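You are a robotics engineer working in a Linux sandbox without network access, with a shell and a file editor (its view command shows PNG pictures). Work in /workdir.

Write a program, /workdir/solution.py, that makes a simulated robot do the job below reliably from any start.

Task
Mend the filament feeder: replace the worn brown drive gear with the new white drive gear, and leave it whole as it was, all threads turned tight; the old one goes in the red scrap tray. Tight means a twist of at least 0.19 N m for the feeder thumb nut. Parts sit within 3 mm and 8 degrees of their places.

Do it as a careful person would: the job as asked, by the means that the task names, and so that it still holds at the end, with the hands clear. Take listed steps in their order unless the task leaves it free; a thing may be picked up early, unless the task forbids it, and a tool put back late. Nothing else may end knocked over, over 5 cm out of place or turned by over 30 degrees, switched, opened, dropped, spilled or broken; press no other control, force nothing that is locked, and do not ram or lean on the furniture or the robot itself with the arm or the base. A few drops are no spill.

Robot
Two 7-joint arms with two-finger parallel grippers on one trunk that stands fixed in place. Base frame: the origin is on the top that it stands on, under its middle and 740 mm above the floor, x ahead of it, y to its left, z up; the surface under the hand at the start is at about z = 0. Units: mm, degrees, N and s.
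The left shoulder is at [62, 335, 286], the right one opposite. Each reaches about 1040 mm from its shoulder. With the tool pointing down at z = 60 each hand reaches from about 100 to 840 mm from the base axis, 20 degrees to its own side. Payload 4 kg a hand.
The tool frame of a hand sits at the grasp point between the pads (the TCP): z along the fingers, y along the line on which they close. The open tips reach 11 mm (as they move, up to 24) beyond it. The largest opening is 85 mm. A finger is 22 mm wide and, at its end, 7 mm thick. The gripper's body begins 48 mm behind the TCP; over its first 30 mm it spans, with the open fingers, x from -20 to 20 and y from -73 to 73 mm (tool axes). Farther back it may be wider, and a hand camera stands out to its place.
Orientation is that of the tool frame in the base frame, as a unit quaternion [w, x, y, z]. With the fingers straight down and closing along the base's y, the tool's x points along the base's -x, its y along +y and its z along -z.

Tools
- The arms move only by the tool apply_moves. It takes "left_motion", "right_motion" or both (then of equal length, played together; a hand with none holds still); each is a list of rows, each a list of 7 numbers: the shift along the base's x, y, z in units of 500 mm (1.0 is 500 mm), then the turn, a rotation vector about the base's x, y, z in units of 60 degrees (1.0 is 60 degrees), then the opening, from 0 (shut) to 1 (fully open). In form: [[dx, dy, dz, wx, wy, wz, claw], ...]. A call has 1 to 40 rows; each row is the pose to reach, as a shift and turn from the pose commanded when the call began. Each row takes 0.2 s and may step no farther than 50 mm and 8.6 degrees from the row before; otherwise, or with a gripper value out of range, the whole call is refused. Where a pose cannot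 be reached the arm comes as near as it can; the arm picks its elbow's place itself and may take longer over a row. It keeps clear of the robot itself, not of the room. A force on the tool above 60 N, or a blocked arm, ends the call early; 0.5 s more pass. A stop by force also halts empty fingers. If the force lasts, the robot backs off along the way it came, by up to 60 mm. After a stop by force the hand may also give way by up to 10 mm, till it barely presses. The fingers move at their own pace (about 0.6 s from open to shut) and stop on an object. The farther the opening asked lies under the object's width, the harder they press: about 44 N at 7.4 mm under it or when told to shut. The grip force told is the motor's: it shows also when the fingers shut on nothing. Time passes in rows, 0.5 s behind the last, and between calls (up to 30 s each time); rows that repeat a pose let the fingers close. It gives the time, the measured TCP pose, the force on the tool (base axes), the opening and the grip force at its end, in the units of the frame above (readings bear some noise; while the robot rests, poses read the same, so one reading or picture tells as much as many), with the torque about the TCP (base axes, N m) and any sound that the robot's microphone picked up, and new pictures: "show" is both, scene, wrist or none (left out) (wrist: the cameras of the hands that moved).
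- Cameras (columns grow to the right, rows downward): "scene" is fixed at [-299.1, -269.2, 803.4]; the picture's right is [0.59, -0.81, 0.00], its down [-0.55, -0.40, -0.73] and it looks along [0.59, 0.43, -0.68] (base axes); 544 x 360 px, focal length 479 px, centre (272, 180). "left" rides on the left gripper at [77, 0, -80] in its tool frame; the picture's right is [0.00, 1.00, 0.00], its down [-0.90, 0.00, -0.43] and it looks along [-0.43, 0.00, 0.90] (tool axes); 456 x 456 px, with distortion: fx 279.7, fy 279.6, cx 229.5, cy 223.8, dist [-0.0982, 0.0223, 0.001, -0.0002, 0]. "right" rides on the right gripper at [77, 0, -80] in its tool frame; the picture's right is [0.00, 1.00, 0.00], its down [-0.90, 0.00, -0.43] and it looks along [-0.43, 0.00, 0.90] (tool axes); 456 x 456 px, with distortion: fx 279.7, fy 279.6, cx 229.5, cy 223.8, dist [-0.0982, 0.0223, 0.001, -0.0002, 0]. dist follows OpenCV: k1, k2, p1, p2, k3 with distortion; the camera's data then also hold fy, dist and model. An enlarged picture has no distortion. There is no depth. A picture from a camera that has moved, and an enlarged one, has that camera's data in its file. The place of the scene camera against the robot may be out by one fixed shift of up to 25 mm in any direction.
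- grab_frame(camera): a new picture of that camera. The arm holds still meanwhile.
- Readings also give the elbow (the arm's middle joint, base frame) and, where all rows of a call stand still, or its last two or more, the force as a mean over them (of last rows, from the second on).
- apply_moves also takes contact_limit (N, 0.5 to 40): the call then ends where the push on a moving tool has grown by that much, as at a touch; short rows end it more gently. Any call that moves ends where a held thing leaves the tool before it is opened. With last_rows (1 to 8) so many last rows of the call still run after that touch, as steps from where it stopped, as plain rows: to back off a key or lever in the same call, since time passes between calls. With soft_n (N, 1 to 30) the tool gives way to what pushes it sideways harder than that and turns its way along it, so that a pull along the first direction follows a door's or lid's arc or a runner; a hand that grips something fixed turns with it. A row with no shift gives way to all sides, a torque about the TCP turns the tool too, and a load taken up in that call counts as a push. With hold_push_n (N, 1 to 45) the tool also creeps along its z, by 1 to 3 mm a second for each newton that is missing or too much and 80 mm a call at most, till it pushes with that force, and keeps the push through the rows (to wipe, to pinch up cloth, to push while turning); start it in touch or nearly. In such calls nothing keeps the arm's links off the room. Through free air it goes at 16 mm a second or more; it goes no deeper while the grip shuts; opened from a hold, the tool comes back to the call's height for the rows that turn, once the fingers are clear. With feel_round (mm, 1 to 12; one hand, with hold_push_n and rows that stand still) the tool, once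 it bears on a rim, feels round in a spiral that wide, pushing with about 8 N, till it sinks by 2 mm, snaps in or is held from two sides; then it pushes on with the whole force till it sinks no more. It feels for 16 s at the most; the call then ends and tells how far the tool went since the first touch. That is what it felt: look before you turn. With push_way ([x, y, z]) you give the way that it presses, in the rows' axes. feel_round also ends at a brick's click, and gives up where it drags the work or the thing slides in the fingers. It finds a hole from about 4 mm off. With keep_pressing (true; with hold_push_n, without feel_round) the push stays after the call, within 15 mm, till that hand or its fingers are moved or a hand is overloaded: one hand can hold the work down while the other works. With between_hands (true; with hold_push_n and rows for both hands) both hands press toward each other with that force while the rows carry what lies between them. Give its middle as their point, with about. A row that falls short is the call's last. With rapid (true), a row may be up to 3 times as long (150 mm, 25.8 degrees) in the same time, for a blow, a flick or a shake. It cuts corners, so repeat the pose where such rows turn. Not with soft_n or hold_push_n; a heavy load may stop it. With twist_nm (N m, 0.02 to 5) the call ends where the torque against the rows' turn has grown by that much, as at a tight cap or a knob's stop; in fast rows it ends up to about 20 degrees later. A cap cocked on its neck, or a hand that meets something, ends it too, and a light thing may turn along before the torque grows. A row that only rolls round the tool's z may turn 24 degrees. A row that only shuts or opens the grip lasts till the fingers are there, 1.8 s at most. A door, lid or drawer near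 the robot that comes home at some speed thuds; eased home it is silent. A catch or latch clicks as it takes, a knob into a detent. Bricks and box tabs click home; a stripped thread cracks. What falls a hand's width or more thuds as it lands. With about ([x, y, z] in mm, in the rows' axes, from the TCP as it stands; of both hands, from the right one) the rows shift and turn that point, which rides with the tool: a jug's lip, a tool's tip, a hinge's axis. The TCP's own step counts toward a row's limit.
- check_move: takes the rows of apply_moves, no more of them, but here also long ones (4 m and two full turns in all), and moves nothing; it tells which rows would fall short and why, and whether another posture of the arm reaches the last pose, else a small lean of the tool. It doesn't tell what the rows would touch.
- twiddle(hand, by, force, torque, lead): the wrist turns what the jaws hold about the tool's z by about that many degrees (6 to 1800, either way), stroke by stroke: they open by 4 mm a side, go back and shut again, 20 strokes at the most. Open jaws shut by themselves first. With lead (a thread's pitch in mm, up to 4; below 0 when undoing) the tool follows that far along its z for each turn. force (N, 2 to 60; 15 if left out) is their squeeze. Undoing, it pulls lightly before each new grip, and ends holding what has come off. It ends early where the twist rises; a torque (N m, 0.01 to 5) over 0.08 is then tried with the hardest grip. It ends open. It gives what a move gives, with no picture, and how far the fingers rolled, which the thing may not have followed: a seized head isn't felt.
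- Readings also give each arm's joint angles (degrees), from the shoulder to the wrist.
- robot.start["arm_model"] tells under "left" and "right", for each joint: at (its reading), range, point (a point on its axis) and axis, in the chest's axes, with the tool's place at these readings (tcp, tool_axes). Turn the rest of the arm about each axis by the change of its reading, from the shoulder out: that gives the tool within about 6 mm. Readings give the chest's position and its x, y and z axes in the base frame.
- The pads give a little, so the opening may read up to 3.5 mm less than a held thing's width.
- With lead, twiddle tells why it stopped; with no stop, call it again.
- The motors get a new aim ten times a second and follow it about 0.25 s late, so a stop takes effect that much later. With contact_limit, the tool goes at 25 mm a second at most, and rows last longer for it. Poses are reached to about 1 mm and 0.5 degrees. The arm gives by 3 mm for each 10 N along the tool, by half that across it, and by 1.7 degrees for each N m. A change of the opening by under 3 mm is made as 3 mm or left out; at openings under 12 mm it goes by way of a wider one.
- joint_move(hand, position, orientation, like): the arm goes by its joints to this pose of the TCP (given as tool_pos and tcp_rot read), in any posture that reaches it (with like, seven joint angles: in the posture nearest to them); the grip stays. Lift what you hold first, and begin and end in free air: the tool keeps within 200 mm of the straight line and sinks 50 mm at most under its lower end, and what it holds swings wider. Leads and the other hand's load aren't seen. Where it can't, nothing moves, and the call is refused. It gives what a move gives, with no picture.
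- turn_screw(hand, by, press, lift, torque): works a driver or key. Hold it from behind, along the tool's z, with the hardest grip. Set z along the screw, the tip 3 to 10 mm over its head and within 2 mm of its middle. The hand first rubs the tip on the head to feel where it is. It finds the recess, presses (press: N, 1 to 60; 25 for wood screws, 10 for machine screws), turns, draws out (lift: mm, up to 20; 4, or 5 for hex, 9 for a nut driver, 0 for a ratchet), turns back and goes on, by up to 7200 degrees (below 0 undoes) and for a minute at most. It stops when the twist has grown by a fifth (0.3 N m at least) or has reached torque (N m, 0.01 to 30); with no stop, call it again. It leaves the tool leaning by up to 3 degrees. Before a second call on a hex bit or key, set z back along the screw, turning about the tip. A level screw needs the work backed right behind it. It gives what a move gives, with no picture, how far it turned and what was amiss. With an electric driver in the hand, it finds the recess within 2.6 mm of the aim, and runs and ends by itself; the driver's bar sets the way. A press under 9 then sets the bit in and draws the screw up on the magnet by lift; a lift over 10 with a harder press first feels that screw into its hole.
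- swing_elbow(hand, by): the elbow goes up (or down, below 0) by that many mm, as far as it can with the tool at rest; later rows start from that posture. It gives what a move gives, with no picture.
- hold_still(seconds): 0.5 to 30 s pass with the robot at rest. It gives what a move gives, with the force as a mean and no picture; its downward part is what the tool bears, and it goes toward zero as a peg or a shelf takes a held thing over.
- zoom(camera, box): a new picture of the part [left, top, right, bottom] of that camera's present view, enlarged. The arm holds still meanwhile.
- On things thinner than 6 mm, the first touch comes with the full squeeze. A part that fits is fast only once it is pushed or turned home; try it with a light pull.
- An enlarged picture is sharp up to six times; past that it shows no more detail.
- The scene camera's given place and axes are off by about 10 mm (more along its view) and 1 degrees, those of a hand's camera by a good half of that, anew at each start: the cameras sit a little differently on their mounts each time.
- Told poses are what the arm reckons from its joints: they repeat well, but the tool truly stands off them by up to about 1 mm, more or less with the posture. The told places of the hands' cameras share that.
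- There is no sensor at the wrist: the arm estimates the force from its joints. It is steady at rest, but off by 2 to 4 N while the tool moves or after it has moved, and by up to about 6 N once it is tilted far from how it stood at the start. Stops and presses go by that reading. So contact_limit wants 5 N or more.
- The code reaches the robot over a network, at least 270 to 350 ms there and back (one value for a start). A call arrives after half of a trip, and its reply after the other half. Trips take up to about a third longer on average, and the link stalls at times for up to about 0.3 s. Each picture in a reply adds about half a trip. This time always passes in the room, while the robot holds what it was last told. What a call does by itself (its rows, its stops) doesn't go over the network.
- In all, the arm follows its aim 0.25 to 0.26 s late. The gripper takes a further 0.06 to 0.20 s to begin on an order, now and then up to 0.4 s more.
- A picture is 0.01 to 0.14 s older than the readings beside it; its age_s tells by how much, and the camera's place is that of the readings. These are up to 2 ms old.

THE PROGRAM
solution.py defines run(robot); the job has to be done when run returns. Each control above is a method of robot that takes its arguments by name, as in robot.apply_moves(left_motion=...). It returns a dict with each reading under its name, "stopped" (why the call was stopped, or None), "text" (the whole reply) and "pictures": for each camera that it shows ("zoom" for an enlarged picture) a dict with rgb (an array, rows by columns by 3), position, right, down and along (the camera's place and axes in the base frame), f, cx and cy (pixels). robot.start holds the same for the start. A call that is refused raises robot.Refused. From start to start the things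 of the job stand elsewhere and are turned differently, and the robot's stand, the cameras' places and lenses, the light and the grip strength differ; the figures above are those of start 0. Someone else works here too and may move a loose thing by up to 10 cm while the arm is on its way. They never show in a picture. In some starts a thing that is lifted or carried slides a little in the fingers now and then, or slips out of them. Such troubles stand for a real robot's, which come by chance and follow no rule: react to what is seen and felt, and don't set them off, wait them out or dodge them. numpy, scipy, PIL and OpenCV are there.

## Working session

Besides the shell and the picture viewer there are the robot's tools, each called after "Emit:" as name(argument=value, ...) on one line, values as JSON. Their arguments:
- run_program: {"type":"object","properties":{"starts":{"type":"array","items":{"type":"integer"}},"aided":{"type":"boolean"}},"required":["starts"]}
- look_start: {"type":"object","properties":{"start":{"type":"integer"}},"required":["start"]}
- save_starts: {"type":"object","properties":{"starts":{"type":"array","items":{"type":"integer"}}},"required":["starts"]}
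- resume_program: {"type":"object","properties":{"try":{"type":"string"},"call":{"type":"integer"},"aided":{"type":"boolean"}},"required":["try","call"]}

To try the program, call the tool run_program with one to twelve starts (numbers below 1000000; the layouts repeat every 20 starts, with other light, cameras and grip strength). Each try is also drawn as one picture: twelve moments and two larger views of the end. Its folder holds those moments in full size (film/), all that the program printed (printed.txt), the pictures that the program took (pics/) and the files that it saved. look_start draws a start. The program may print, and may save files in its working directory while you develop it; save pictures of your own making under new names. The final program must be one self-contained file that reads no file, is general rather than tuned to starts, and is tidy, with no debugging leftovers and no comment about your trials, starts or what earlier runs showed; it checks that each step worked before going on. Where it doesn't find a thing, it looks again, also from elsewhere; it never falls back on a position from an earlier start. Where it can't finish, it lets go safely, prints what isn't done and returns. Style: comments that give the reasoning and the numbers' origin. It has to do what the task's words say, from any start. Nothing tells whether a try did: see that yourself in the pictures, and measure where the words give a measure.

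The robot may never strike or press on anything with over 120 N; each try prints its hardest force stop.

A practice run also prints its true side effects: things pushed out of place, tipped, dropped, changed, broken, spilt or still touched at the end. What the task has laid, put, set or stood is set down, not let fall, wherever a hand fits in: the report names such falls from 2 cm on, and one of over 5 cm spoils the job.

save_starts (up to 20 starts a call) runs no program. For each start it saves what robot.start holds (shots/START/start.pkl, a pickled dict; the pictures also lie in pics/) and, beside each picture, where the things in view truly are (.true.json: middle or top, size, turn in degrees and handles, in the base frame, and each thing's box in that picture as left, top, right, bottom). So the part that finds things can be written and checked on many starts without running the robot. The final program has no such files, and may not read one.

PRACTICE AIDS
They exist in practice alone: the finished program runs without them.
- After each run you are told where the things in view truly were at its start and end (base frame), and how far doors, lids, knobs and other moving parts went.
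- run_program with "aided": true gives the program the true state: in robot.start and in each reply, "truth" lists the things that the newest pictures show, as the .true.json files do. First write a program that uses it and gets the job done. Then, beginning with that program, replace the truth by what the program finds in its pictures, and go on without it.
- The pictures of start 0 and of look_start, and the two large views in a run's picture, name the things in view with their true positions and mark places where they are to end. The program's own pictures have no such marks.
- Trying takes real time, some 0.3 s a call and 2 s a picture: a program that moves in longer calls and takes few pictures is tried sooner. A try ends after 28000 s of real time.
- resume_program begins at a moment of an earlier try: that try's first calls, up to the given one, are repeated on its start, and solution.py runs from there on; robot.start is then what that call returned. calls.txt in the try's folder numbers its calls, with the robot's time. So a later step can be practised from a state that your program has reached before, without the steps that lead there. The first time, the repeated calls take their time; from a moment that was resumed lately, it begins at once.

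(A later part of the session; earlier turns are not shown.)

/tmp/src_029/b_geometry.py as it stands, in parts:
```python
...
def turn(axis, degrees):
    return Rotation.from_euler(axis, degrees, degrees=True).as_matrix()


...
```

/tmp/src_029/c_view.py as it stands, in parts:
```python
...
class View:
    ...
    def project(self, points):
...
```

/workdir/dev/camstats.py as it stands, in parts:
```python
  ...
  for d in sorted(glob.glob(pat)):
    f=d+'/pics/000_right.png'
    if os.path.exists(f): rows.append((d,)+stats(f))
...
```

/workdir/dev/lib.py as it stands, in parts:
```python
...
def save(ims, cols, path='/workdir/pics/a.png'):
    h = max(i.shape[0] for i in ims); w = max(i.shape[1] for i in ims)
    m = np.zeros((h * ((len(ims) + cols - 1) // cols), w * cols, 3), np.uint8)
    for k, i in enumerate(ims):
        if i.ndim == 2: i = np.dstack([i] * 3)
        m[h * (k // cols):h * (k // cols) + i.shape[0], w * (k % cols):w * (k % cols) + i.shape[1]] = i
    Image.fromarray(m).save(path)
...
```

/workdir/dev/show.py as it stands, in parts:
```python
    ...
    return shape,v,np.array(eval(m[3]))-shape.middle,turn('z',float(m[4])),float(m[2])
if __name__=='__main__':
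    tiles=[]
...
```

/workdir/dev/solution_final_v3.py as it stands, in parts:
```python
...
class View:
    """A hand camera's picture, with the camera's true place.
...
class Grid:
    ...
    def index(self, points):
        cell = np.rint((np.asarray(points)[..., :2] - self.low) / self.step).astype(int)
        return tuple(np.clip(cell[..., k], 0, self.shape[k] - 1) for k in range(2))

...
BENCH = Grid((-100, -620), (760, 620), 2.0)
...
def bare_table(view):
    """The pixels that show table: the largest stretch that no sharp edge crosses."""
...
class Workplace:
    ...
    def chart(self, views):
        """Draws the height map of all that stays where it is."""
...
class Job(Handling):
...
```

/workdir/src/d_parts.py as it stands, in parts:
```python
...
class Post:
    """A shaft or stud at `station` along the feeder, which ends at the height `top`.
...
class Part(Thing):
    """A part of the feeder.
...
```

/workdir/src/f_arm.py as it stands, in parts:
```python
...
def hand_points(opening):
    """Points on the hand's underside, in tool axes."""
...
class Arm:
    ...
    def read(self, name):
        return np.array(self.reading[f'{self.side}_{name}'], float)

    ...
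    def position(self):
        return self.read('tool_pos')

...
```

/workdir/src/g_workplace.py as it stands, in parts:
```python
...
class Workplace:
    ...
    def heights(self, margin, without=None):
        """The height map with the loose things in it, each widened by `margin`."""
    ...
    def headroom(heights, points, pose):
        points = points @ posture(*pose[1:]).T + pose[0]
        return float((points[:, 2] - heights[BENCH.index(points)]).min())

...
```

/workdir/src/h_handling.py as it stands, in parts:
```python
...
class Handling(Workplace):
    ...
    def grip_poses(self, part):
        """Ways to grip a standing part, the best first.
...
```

```bash
cd /workdir; grep -n "class View" -A50 src/c_view.py; grep -n "def bare_table" -A32 src/*.py; sed -n 232,270p src/f_arm.py
```

```text
16:class View:
17-    """A hand camera's picture, with the camera's true place.
18-
19-    `mount` is the camera's error on its mount, in its own axes: a shift in mm
20-    and a rotation vector in degrees.
21-    """
22-
23-    def __init__(self, picture, mount):
24-        self.picture = picture
25-        self.rgb = np.ascontiguousarray(picture['rgb'])
26-        self.told_axes = np.column_stack([picture['right'], picture['down'], picture['along']])
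27-        self.focal = np.array([picture['f'], picture.get('fy', picture['f'])])
28-        # The camera data count from a pixel's corner, arrays from its middle.
29-        self.centre = np.array([picture['cx'], picture['cy']]) - 0.5
30-        self.lens = picture.get('dist')
31-        self._tensor = None
32-        self.remount(mount)
33-
34-    def remount(self, mount):
35-        self.mount = mount
36-        self.axes = self.told_axes @ from_vector(mount[3:6])
37-        self.position = np.asarray(self.picture['position']) + self.told_axes @ mount[:3]
38-
39-    def reduced(self, scale):
40-        """This view with fewer pixels."""
41-        rgb = cv2.resize(self.rgb, None, fx=scale, fy=scale, interpolation=cv2.INTER_AREA)
42-        lengths = {key: scale * self.picture[key] for key in ('f', 'fy', 'cx', 'cy') if key in self.picture}
43-        return View(dict(self.picture, rgb=rgb, **lengths), self.mount)
44-
45-    def project(self, points):
46-        local = (np.asarray(points, float) - self.position) @ self.axes
47-        flat = local[..., :2] / np.maximum(local[..., 2:], 1.0)
48-        if self.lens is not None:
49-            k1, k2, p1, p2, k3 = self.lens
50-            x, y = flat[..., 0], flat[..., 1]
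51-            r2 = np.minimum(x * x + y * y, 4.0)
52-            radial = 1 + r2 * (k1 + r2 * (k2 + r2 * k3))
53-            flat = np.stack([x * radial + 2 * p1 * x * y + p2 * (r2 + 2 * x * x),
54-                             y * radial + p1 * (r2 + 2 * y * y) + 2 * p2 * x * y], -1)
55-        return flat * self.focal + self.centre
56-
57-    def inside(self, pixels, margin=2):
58-        rows, columns = self.rgb.shape[:2]
59-        return ((pixels >= margin) & (pixels <= [columns - 1 - margin, rows - 1 - margin])).all(-1)
60-
61-    def pixel_size(self, point):
62-        """mm that one pixel spans at this point."""
63-        return float((np.asarray(point) - self.position) @ self.axes[:, 2]) / self.focal[0]
64-
65-    def trace(self, edges):
66-        """Where a wire model lies in the picture, and its normals there."""
src/e_bench.py:60:def bare_table(view):
src/e_bench.py-61-    """The pixels that show table: the largest stretch that no sharp edge crosses."""
src/e_bench.py-62-    dx, dy = view.gradients()
src/e_bench.py-63-    slope = np.sqrt((dx * dx + dy * dy).mean(2))
src/e_bench.py-64-    # The table's grain and the camera's noise set the median; outlines stand well over it.
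src/e_bench.py-65-    floor = max(0.7, np.median(slope))
src/e_bench.py-66-    labels, _ = ndimage.label(slope > 2.6 * floor, np.ones((3, 3)))
src/e_bench.py-67-    edges = np.isin(labels, labels[slope > 5.5 * floor])
src/e_bench.py-68-    # Edges are widened by 5 pixels to seal their gaps, and the table then gets 4 of them back.
src/e_bench.py-69-    labels, _ = ndimage.label(ndimage.distance_transform_edt(~edges) > 5)
src/e_bench.py-70-    table = labels == 1 + np.bincount(labels.ravel())[1:].argmax()
src/e_bench.py-71-    return (ndimage.distance_transform_edt(~table) <= 4).astype(np.float32)
src/e_bench.py-72-
src/e_bench.py-73-
src/e_bench.py-74-def carve(views):
src/e_bench.py-75-    """How high anything can stand in each cell of the bench.
src/e_bench.py-76-
src/e_bench.py-77-    Where a view sees table through a point in the air, that point is empty. What
src/e_bench.py-78-    no view has seen through counts as tall.
src/e_bench.py-79-    """
src/e_bench.py-80-    coarse = Grid(BENCH.low, BENCH.cells[-1, -1], 2 * BENCH.step)
src/e_bench.py-81-    tables = [bare_table(view) for view in views]
src/e_bench.py-82-    heights = np.full(coarse.shape, TALL, np.float32)
src/e_bench.py-83-    unseen = np.ones(coarse.shape, bool)
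src/e_bench.py-84-    for z in range(0, TALL, 10):
src/e_bench.py-85-        points = coarse.cells[unseen] + z * UP
src/e_bench.py-86-        votes = np.sum([sample(table, view.project(points)) > 0.5 for view, table in zip(views, tables)], 0)
src/e_bench.py-87-        # One view alone may miss a flat grey thing, so bare table takes two.
src/e_bench.py-88-        empty = votes >= (2 if z == 0 else 1)
src/e_bench.py-89-        heights[coarse.index(points[empty])] = z
src/e_bench.py-90-        unseen[coarse.index(points[empty])] = False
src/e_bench.py-91-    return heights[coarse.index(BENCH.cells)]
src/e_bench.py-92-

    def whole(self):
        return self.develop(self.arm.robot.grab_frame(camera=self.arm.side)['pictures'][self.arm.side])

    def close(self, points, margin):
        """An enlarged picture of these points, with `margin` mm round them."""
        # The arm creeps by half a millimetre after a move; picture and reading have to agree.
        self.arm.call('hold_still', seconds=0.5)
        points = np.reshape(points, (-1, 3))
        right, down, along = (self.arm.rotation @ self.axes).T
        now = View(dict(self.data, position=self.arm.position + self.arm.rotation @ self.offset,
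                        right=right, down=down, along=along), self.mount)
        pixels, side = now.project(points), min(now.rgb.shape[:2])
        low, high = pixels.min(0), pixels.max(0)
        # Past six times an enlargement shows no more.
        size = int(np.clip((high - low).max() + 2 * margin / now.pixel_size(points.mean(0)), side / 5, side))
        left, top = (int(corner) for corner in np.clip((low + high - size) / 2, 0, side - size))
        reply = self.arm.robot.zoom(camera=self.arm.side, box=[left, top, left + size, top + size])
        return self.develop(reply['pictures']['zoom'])
```

```bash
cd /workdir; cat > dev/map512.py <<'EOF'
import json, sys, glob, numpy as np, cv2, types
from PIL import Image
sys.path.insert(0, '/workdir')
import importlib.util
spec = importlib.util.spec_from_file_location('S', sys.argv[1] if len(sys.argv) > 1 else '/workdir/dev/solution_final_v3.py'); S = importlib.util.module_from_spec(spec); spec.loader.exec_module(S)
def load(run, name, gains=None):
    p = json.load(open(f'/workdir/runs/{run}/pics/{name}.json')); rgb = np.array(Image.open(f'/workdir/runs/{run}/pics/{name}.png').convert('RGB'))
    if gains is not None: rgb = np.clip(np.rint(rgb * gains), 0, 255).astype(np.uint8)
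    return S.View(dict(p, rgb=rgb), np.zeros(6))
def make(run, feeder):
    first = load(run, '000_right'); t = np.median(first.rgb[S.bare_table(first) > 0], axis=0); gains = S.TABLE_GREY * t.mean() / t
    names = sorted(f.split('/')[-1][:-4] for f in glob.glob(f'/workdir/runs/{run}/pics/*_right.png'))
    views = [load(run, n, gains) for n in names[1:8]]
    J = S.Job.__new__(S.Job)
    J.arm = types.SimpleNamespace(foot=np.array([62., -335, 0])); J.other_arm = types.SimpleNamespace(foot=np.array([62., 335, 0]))
    J.feeder_place, J.feeder_heading = np.array([*feeder, 0.]), -90.
    J.things, J.held = [], None
    J.chart(views)
    return J, views, gains, names
if __name__ == '__main__':
    J, views, gains, names = make('047_start512', (185, 150))
    print(names)
    np.set_printoptions(linewidth=220)
    xs = np.arange(320, 520, 10); print('    ', xs)
    for y in range(340, 0, -20): print('%4d' % y, J.fixed[S.BENCH.index(np.array([[x, y, 0] for x in xs]))].astype(int))
    ims = [v.rgb for v in views] + [load('047_start512', n, gains).rgb for n in names[-2:]]
    ims = [np.where(S.bare_table(S.View(dict(views[0].picture, rgb=i), np.zeros(6)))[..., None] > 0, i * np.array([.7, 1, .7]), i).astype(np.uint8) for i in ims]
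    Image.fromarray(np.vstack([np.hstack(ims[k:k + 3]) for k in (0, 3, 6)])).save('/tmp/m512.png')
EOF
python3 dev/map512.py
```

```text
['000_right', '007_right', '011_right', '015_right', '018_right', '024_right', '027_right', '031_right', '402_right', '405_right']
     [320 330 340 350 360 370 380 390 400 410 420 430 440 450 460 470 480 490 500 510]
 340 [  0   0   0   0   0   0   0   0  10  10  40 120 140 160 170 280 280 280 280 280]
 320 [  0   0   0   0   0   0   0   0  10  30  60 110 170 190 200 280 280 280 280 280]
 300 [  0   0   0   0   0   0   0   0  10  70  90 140 210 220 240 280 280 280 280 280]
 280 [  0   0   0   0   0   0   0   0  10  80 130 160 240 260 270 280 280 280 280 280]
 260 [  0   0   0   0   0   0   0   0  10  60 150 200 270 280 280 280 280 280 280 280]
 240 [  0   0   0   0   0   0   0   0   0  80 140 210 280 280 280 280 280 280 280 280]
 220 [  0   0   0   0   0   0   0   0  10 100 160 220 280 280 280 280 280 280 280 280]
 200 [  0   0   0   0   0   0   0   0  20 120 190 250 280 280 280 280 280 280 280 280]
 180 [  0   0   0   0   0   0   0  10  30  70 200 250 280 280 280 280 280 280 280 280]
 160 [  0   0   0   0   0   0   0  10  50  70 100 280 280 280 280 280 280 280 280 280]
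 140 [  0   0   0   0   0   0   0  10  60  90 110 150 280 280 280 280 280 280 280 280]
 120 [  0   0   0   0   0   0   0  10  60 120 120 150 280 280 280 280 280 280 280 280]
 100 [  0   0   0   0   0   0  10  20  60 120 150 160 200 280 280 280 280 280 280 280]
  80 [  0   0   0   0   0   0  10  50  70 110 150 180 200 280 280 280 280 280 280 280]
  60 [  0   0   0   0   0   0  20  40 100 120 150 170 210 270 280 280 280 280 280 280]
  40 [  0   0   0   0   0   0  20  50  90 140 160 180 220 240 280 280 280 280 280 280]
  20 [  0   0   0   0   0  10  50  70  90 140 160 170 200 220 230 280 280 280 280 280]
```

View /tmp/m512.png

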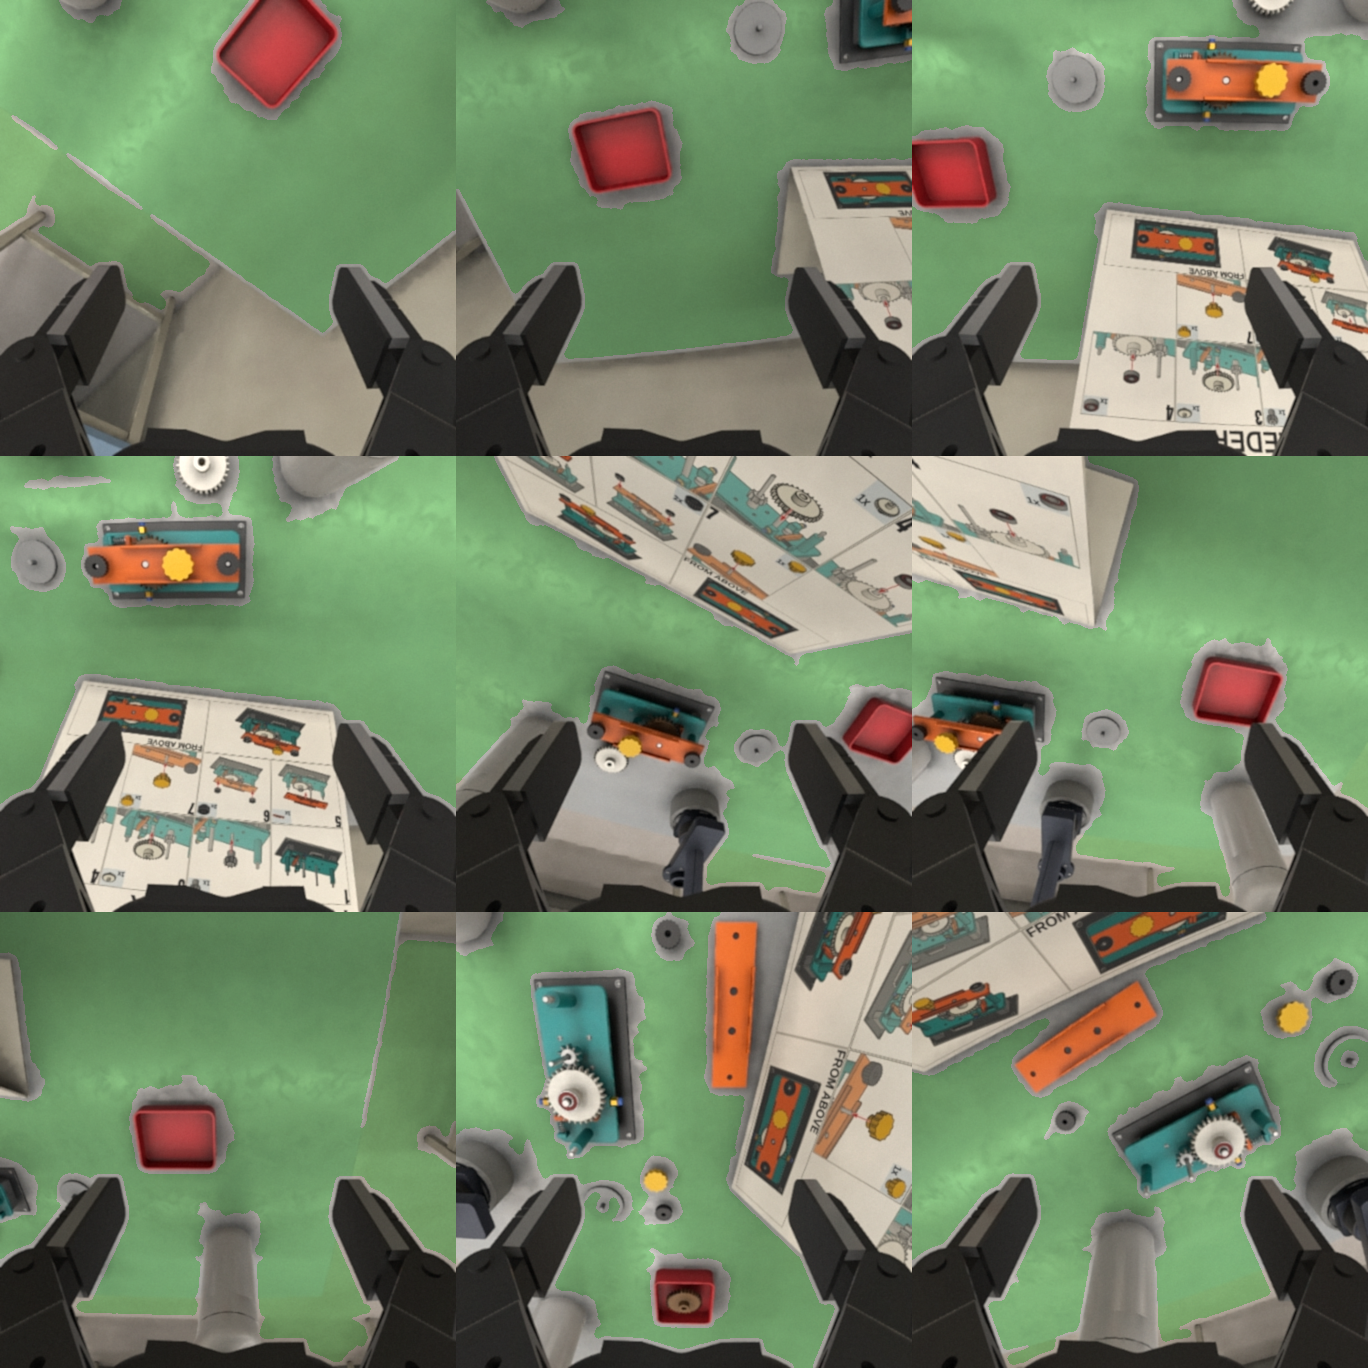

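```bash
cd /workdir; python3 - <<'EOF'
import json,glob
for f in sorted(glob.glob('shots/*/pics/*scene*.true.json'), key=lambda f:int(f.split('/')[1]))[:24]:
    for t in json.load(open(f))['things']:
        if 'leaflet' in t['name']: print(f.split('/')[1], t['centre'], t['size'], t['yaw'], t['tilt'], t['foot_top_z'])
EOF
cat dev/maps.py | head -40; ls runs | sed 's/_start.*//' | uniq -c | tail -20
python3 - <<'EOF'
from PIL import Image
import numpy as np
r='/workdir/runs/047_start512/pics/'
ims=[Image.open(r+n+'.png').convert('RGB').resize((684,684),Image.LANCZOS) for n in ('011_right','027_right')]
Image.fromarray(np.hstack([np.array(i) for i in ims])).save('/tmp/l.png')
EOF
```

```text
0 [496.0, 242.0, 133.0] [420.0, 193.0, 265.0] -100.0 0 [0.0, 265.0]
1 [504.0, 150.0, 133.0] [420.0, 193.0, 265.0] -97.0 0 [0.0, 265.0]
2 [599.0, 253.0, 133.0] [420.0, 193.0, 265.0] -97.0 0 [0.0, 265.0]
3 [619.0, 287.0, 133.0] [420.0, 193.0, 265.0] -101.0 0 [0.0, 265.0]
4 [630.0, -62.0, 133.0] [420.0, 193.0, 265.0] -93.0 0 [0.0, 265.0]
5 [492.0, -65.0, 133.0] [420.0, 193.0, 265.0] -80.0 0 [0.0, 265.0]
6 [544.0, 133.0, 133.0] [420.0, 193.0, 265.0] -74.0 0 [0.0, 265.0]
7 [554.0, 103.0, 133.0] [420.0, 193.0, 265.0] -109.0 0 [0.0, 265.0]
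8 [528.0, 18.0, 133.0] [420.0, 193.0, 265.0] -104.0 0 [0.0, 265.0]
9 [528.0, 311.0, 133.0] [420.0, 193.0, 265.0] -90.0 0 [0.0, 265.0]
10 [602.0, 94.0, 133.0] [420.0, 193.0, 265.0] -95.0 0 [0.0, 265.0]
11 [593.0, 65.0, 133.0] [420.0, 193.0, 265.0] -77.0 0 [0.0, 265.0]
12 [489.0, 179.0, 133.0] [420.0, 193.0, 265.0] -98.0 0 [0.0, 265.0]
13 [576.0, 273.0, 133.0] [420.0, 193.0, 265.0] -83.0 0 [0.0, 265.0]
14 [619.0, 182.0, 133.0] [420.0, 193.0, 265.0] -86.0 0 [0.0, 265.0]
15 [486.0, 123.0, 133.0] [420.0, 193.0, 265.0] -81.0 0 [0.0, 265.0]
16 [578.0, 128.0, 133.0] [420.0, 193.0, 265.0] -92.0 0 [0.0, 265.0]
17 [463.0, 156.0, 133.0] [420.0, 193.0, 265.0] -80.0 0 [0.0, 265.0]
18 [524.0, -56.0, 133.0] [420.0, 193.0, 265.0] -78.0 0 [0.0, 265.0]
19 [583.0, 186.0, 133.0] [420.0, 193.0, 265.0] -97.0 0 [0.0, 265.0]
301 [504.0, 150.0, 133.0] [420.0, 193.0, 265.0] -97.0 0 [0.0, 265.0]
400 [496.0, 242.0, 133.0] [420.0, 193.0, 265.0] -100.0 0 [0.0, 265.0]
401 [504.0, 150.0, 133.0] [420.0, 193.0, 265.0] -97.0 0 [0.0, 265.0]
402 [599.0, 254.0, 133.0] [420.0, 193.0, 265.0] -97.0 0 [0.0, 265.0]
exec(open('dev/lib.py').read())
import sys
ims = []
for r in sys.argv[1:]:
    S = pickle.load(open(f'runs/{r}/states.pkl', 'rb'))
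    st = pickle.loads(S[max(S)])
    f = st['job'][0]
    im = cv2.applyColorMap(np.clip(f / 330 * 255, 0, 255).astype(np.uint8), cv2.COLORMAP_TURBO)[..., ::-1].copy()
    im[f == 0] = 255
    for d, p in st['things']:
        if d['position'] is not None:
            i, j = BENCH.index(d['position']); cv2.circle(im, (int(j), int(i)), 5, (0, 0, 0), -1)
    im = np.ascontiguousarray(im[::-1, ::-1]); cv2.putText(im, r, (10, 25), 0, 0.8, (0, 0, 0), 2)
    ims.append(im)
save(ims, 3)
      8 021
      4 022
     12 023
      6 024
     12 025
      1 026
      8 027
     12 028
     12 029
      8 030
     12 031
     12 039
     12 040
      8 041
      1 042
      1 043
      8 044
     12 045
      1 046
      8 047
```

View /tmp/l.png

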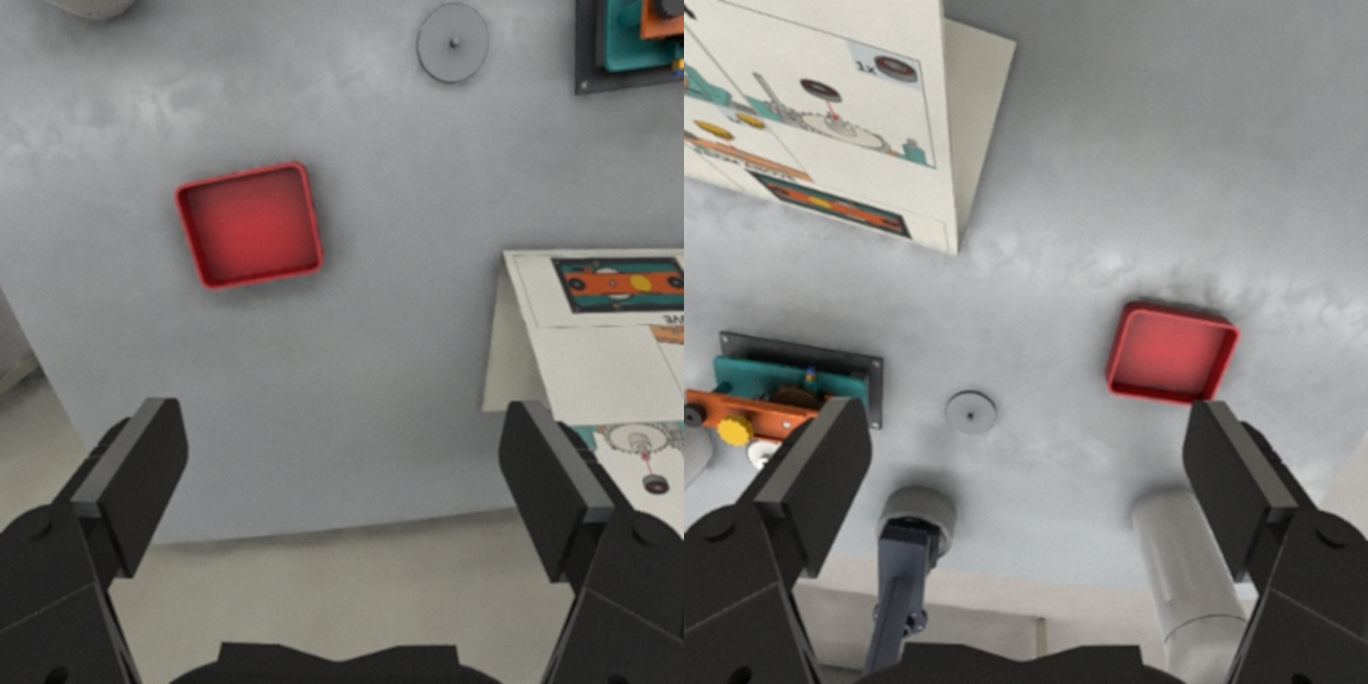

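```bash
cd /workdir; cat > /tmp/tri.py <<'EOF'
import sys; sys.argv=sys.argv[:1]
exec(open('/workdir/dev/map512.py').read().split("if __name__")[0])
from scipy.optimize import least_squares
a, b = load('047_start512','011_right'), load('047_start512','027_right')
def ray(v, px):
    px = (np.array(px)+.5)/1.5-.5
    f = lambda q: v.project(v.position + v.axes @ [q[0]*100,q[1]*100,100]) - px
    q = least_squares(f,[0,0]).x; d = v.axes @ [q[0],q[1],1]; return d/np.linalg.norm(d)
na = np.cross(ray(a,(503,252)), ray(a,(546,398))); nb = np.cross(ray(b,(272,253)), ray(b,(257,2)))
d = np.cross(na,nb); d/=np.linalg.norm(d); print(d, 'slope', abs(d[2])/np.hypot(*d[:2]), np.degrees(np.arctan(abs(d[2])/np.hypot(*d[:2]))))
for v,p in ((a,(503,252)),(b,(272,253)),(a,(483,411)),(b,(333,42))):
    r=ray(v,p); print(v.position - r*v.position[2]/r[2])
J, views, gains, names = make('047_start512', (185,150))
c = S.Part('c', S.COVER, 'orange', S.Post(0,98), rest=74, seat=74, width=40, tips=1.5); c.position=np.array([349,211,0.]); c.rotation=S.turn('z',-89)
T = J.heights(2)
for pose in J.grip_poses(c):
    print(np.round(pose[0]), round(pose[1]), pose[2], round(J.headroom(T, S.hand_points(60), pose),1), end=' | ')
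EOF
python3 /tmp/tri.py
```

```text
[-0.61788692  0.03388954 -0.78553629] slope 1.2694190143878548 51.770305380219376
[364.9173285   -8.07635685   0.        ]
[372.74894851 -13.66769733   0.        ]
[557.72347001 -34.47779035   0.        ]
[563.91056216 -43.73218515   0.        ]
[349. 211.  24.] -89 0 -159.5 | [349. 211.  24.] 91 0 -159.5 | [350. 176.  24.] -89 0 -179.5 | [350. 176.  24.] 91 0 -179.5 | [348. 246.  24.] -89 0 -119.5 | [348. 246.  24.] 91 0 -119.5 | [349. 208.  26.] -89 8 -161.3 | [349. 214.  26.] 91 8 -156.4 | [350. 173.  26.] -89 8 -221.3 | [350. 179.  26.] 91 8 -175.8 | [348. 243.  26.] -89 8 -131.3 | [348. 249.  26.] 91 8 -118.2 | [349. 205.  27.] -89 16 -174.3 | [349. 217.  27.] 91 16 -126.9 | [350. 170.  27.] -89 16 -223.0 | [350. 182.  27.] 91 16 -163.2 | [348. 240.  27.] -89 16 -134.3 | [348. 252.  27.] 91 16 -115.7 | [349. 202.  27.] -89 24 -178.3 | [349. 220.  27.] 91 24 -128.3 | [350. 167.  27.] -89 24 -222.8 | [349. 185.  27.] 91 24 -161.0 | [349. 237.  27.] -89 24 -168.3 | [348. 255.  27.] 91 24 -112.0 | [349. 199.  27.] -89 32 -193.2 | [349. 223.  27.] 91 32 -130.9 | [350. 164.  27.] -89 32 -221.5 | [349. 188.  27.] 91 32 -161.5 | [349. 234.  27.] -89 32 -173.2 | [348. 258.  27.] 91 32 -104.4 | 
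```

```bash
cd /workdir; cat > dev/leafmaps.py <<'EOF'
import sys
src = sys.argv[1]; runs = sys.argv[2:]; sys.argv = sys.argv[:1] + [src]
exec(open('/workdir/dev/map512.py').read().split("if __name__")[0])
from multiprocessing import Pool
def truth(start):
    T = {}
    for f in glob.glob(f'/workdir/shots/{start % 20}/pics/*.true.json'):
        for t in json.load(open(f))['things']: T[t['name']] = t
    return T
def one(run):
    T = truth(int(run.split('start')[1])); L = T['leaflet']
    J, views, gains, names = make(run, T['orange gear cover']['centre'][:2])
    loc = (S.BENCH.cells - [*L['centre'][:2], 0]) @ S.turn('z', L['yaw'] + 90)
    inside = (abs(loc[..., 0]) <= 96.5) & (abs(loc[..., 1]) <= 210)
    real = np.where(inside, np.minimum(1.43 * (loc[..., 0] + 96.5), 265), 0)
    f = J.fixed
    im = cv2.applyColorMap(np.clip(f / 330 * 255, 0, 255).astype(np.uint8), cv2.COLORMAP_TURBO)[..., ::-1].copy(); im[f == 0] = 255
    im[inside & ~S.ndimage.binary_erosion(inside)] = 0
    im = np.ascontiguousarray(im[::-1, ::-1]); cv2.putText(im, run, (10, 420), 0, 0.8, (255, 255, 255), 2)
    d = loc[..., 0] + 96.5; core = (abs(loc[..., 1]) <= 195)
    res = [(int((f - real)[core & (abs(d - k) < 1.5)].min()), int(np.median((f - real)[core & (abs(d - k) < 1.5)]))) for k in (10, 30, 60, 120, 180)]
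    return im, run, res
with Pool(8) as p: R = p.map(one, runs)
for _, run, res in R: print(run, res)
ims = [cv2.resize(r[0], None, fx=.55, fy=.55, interpolation=cv2.INTER_AREA) for r in R][:20]
while len(ims) % 4: ims.append(ims[0] * 0)
Image.fromarray(np.vstack([np.hstack(ims[k:k + 4]) for k in range(0, len(ims), 4)])).save('/tmp/maps.png')
EOF
nproc; time python3 dev/leafmaps.py dev/solution_final_v3.py $(ls runs | grep -E '^(045|047)_')
```

```text
2
045_start500 [(34, 85), (45, 195), (72, 193), (106, 108), (-159, 22)]
045_start501 [(25, 55), (45, 98), (62, 193), (106, 108), (-238, 22)]
045_start502 [(84, 265), (86, 236), (92, 194), (98, 108), (20, 22)]
045_start503 [(134, 265), (125, 237), (144, 194), (106, 108), (-219, 22)]
045_start504 [(44, 265), (59, 237), (192, 194), (106, 108), (20, 22)]
045_start505 [(4, 36), (46, 97), (54, 165), (-83, 108), (-239, 22)]
045_start506 [(34, 185), (46, 236), (65, 193), (87, 108), (20, 22)]
045_start507 [(34, 96), (46, 235), (192, 194), (-62, 108), (-229, 22)]
045_start508 [(-3, 34), (26, 125), (53, 193), (78, 108), (-239, 22)]
045_start509 [(54, 264), (56, 236), (73, 193), (-82, 107), (-238, 21)]
045_start510 [(34, 265), (45, 237), (192, 194), (106, 108), (-229, 22)]
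045_start511 [(63, 265), (66, 236), (192, 194), (106, 108), (20, 22)]
047_start512 [(4, 35), (37, 77), (52, 193), (96, 108), (-119, 22)]
047_start513 [(105, 265), (106, 236), (192, 194), (86, 108), (20, 22)]
047_start514 [(57, 265), (65, 236), (173, 194), (106, 108), (20, 22)]
047_start515 [(26, 96), (48, 157), (54, 193), (76, 108), (-249, 22)]
047_start516 [(64, 265), (58, 236), (192, 194), (106, 108), (-219, 22)]
047_start517 [(-6, 64), (-34, 108), (16, 149), (89, 108), (20, 22)]
047_start518 [(36, 64), (45, 138), (52, 192), (-83, 108), (-239, 22)]
047_start519 [(57, 264), (66, 236), (182, 194), (106, 108), (20, 22)]
real	0m7.006s
user	0m11.870s
sys	0m1.615s
```

View /tmp/maps.png

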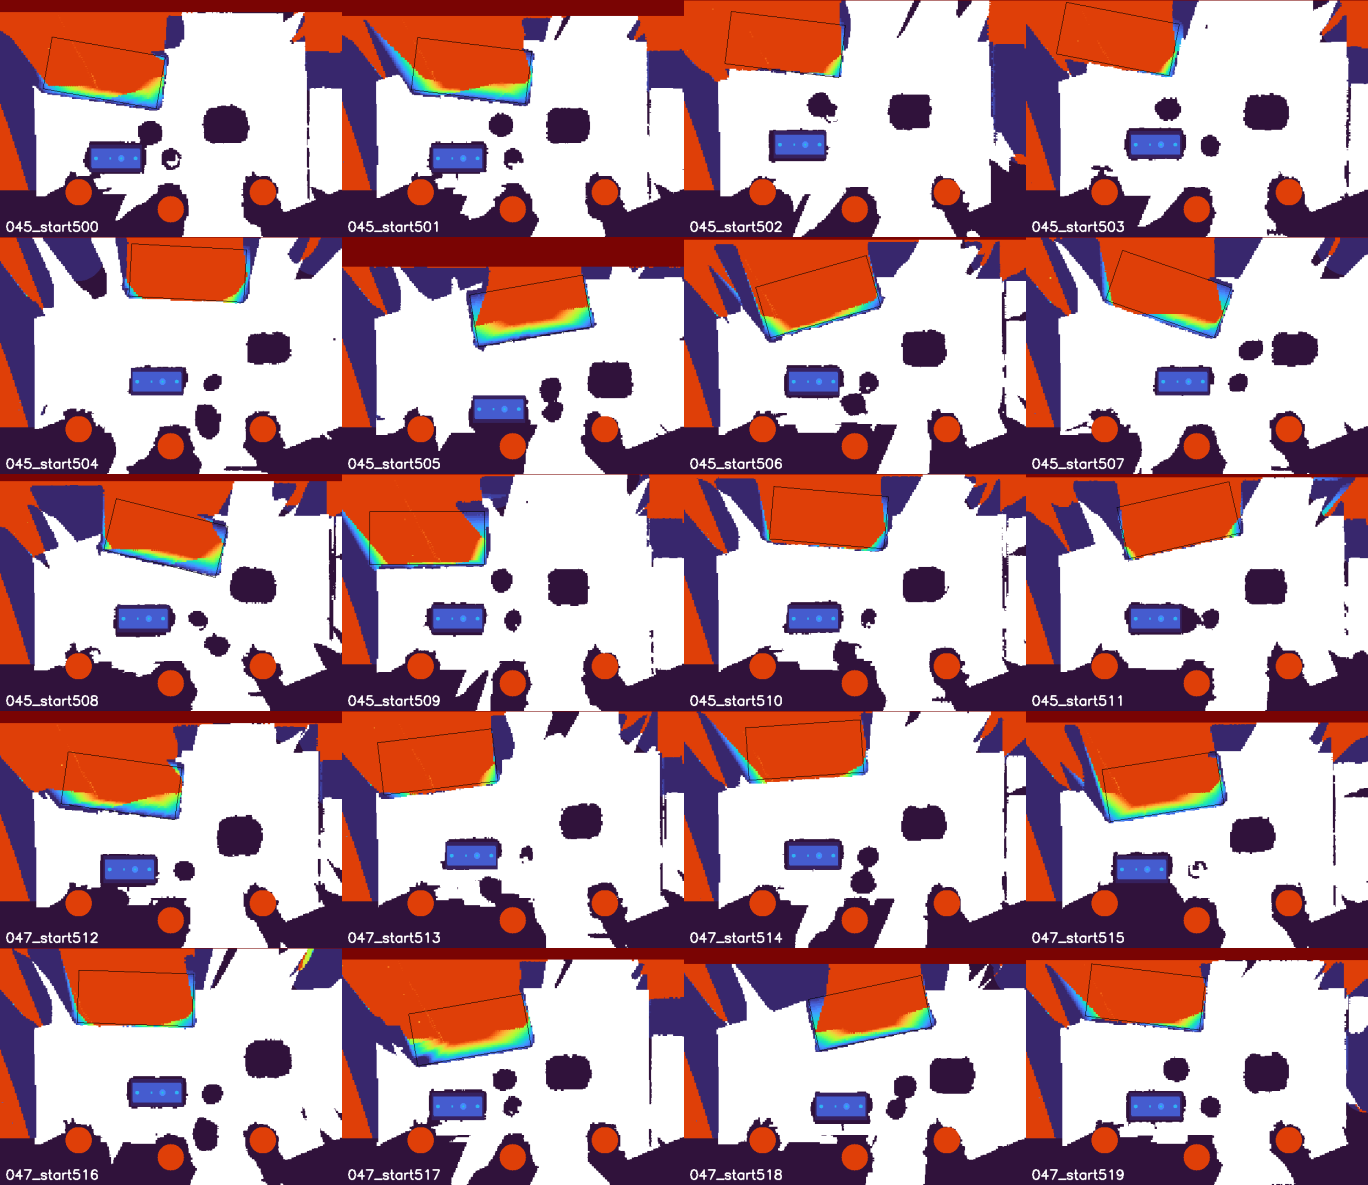

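```bash
cd /workdir; cat > /tmp/ov.py <<'EOF'
import sys; sys.argv=sys.argv[:1]
exec(open('/workdir/dev/map512.py').read().split("if __name__")[0])
ims=[]
for run in ('047_start512','045_start510','045_start508','045_start505'):
    st=int(run[-3:])%20
    L=[t for f in glob.glob(f'/workdir/shots/{st}/pics/*.true.json') for t in json.load(open(f))['things'] if t['name']=='leaflet'][0]
    v=load(run,'000_scene'); im=cv2.resize(v.rgb,None,fx=1.5,fy=1.5,interpolation=cv2.INTER_CUBIC)
    R=S.turn('z',L['yaw']+90); c=np.array([*L['centre'][:2],0.])
    for ang,col in ((55,(0,255,0)),(63,(255,0,255))):
        d=265/np.tan(np.radians(ang))
        P=np.array([[-96.5,-210,0],[-96.5,210,0],[-96.5+d,210,265],[-96.5+d,-210,265]])@R.T+c
        cv2.polylines(im,[np.rint((v.project(P)+.5)*1.5).astype(np.int32)],True,col,1,cv2.LINE_AA)
    ims.append(im)
Image.fromarray(np.vstack([np.hstack(ims[:2]),np.hstack(ims[2:])])).save('/tmp/ov.png')
EOF
python3 /tmp/ov.py
```

```text
(no output)
```

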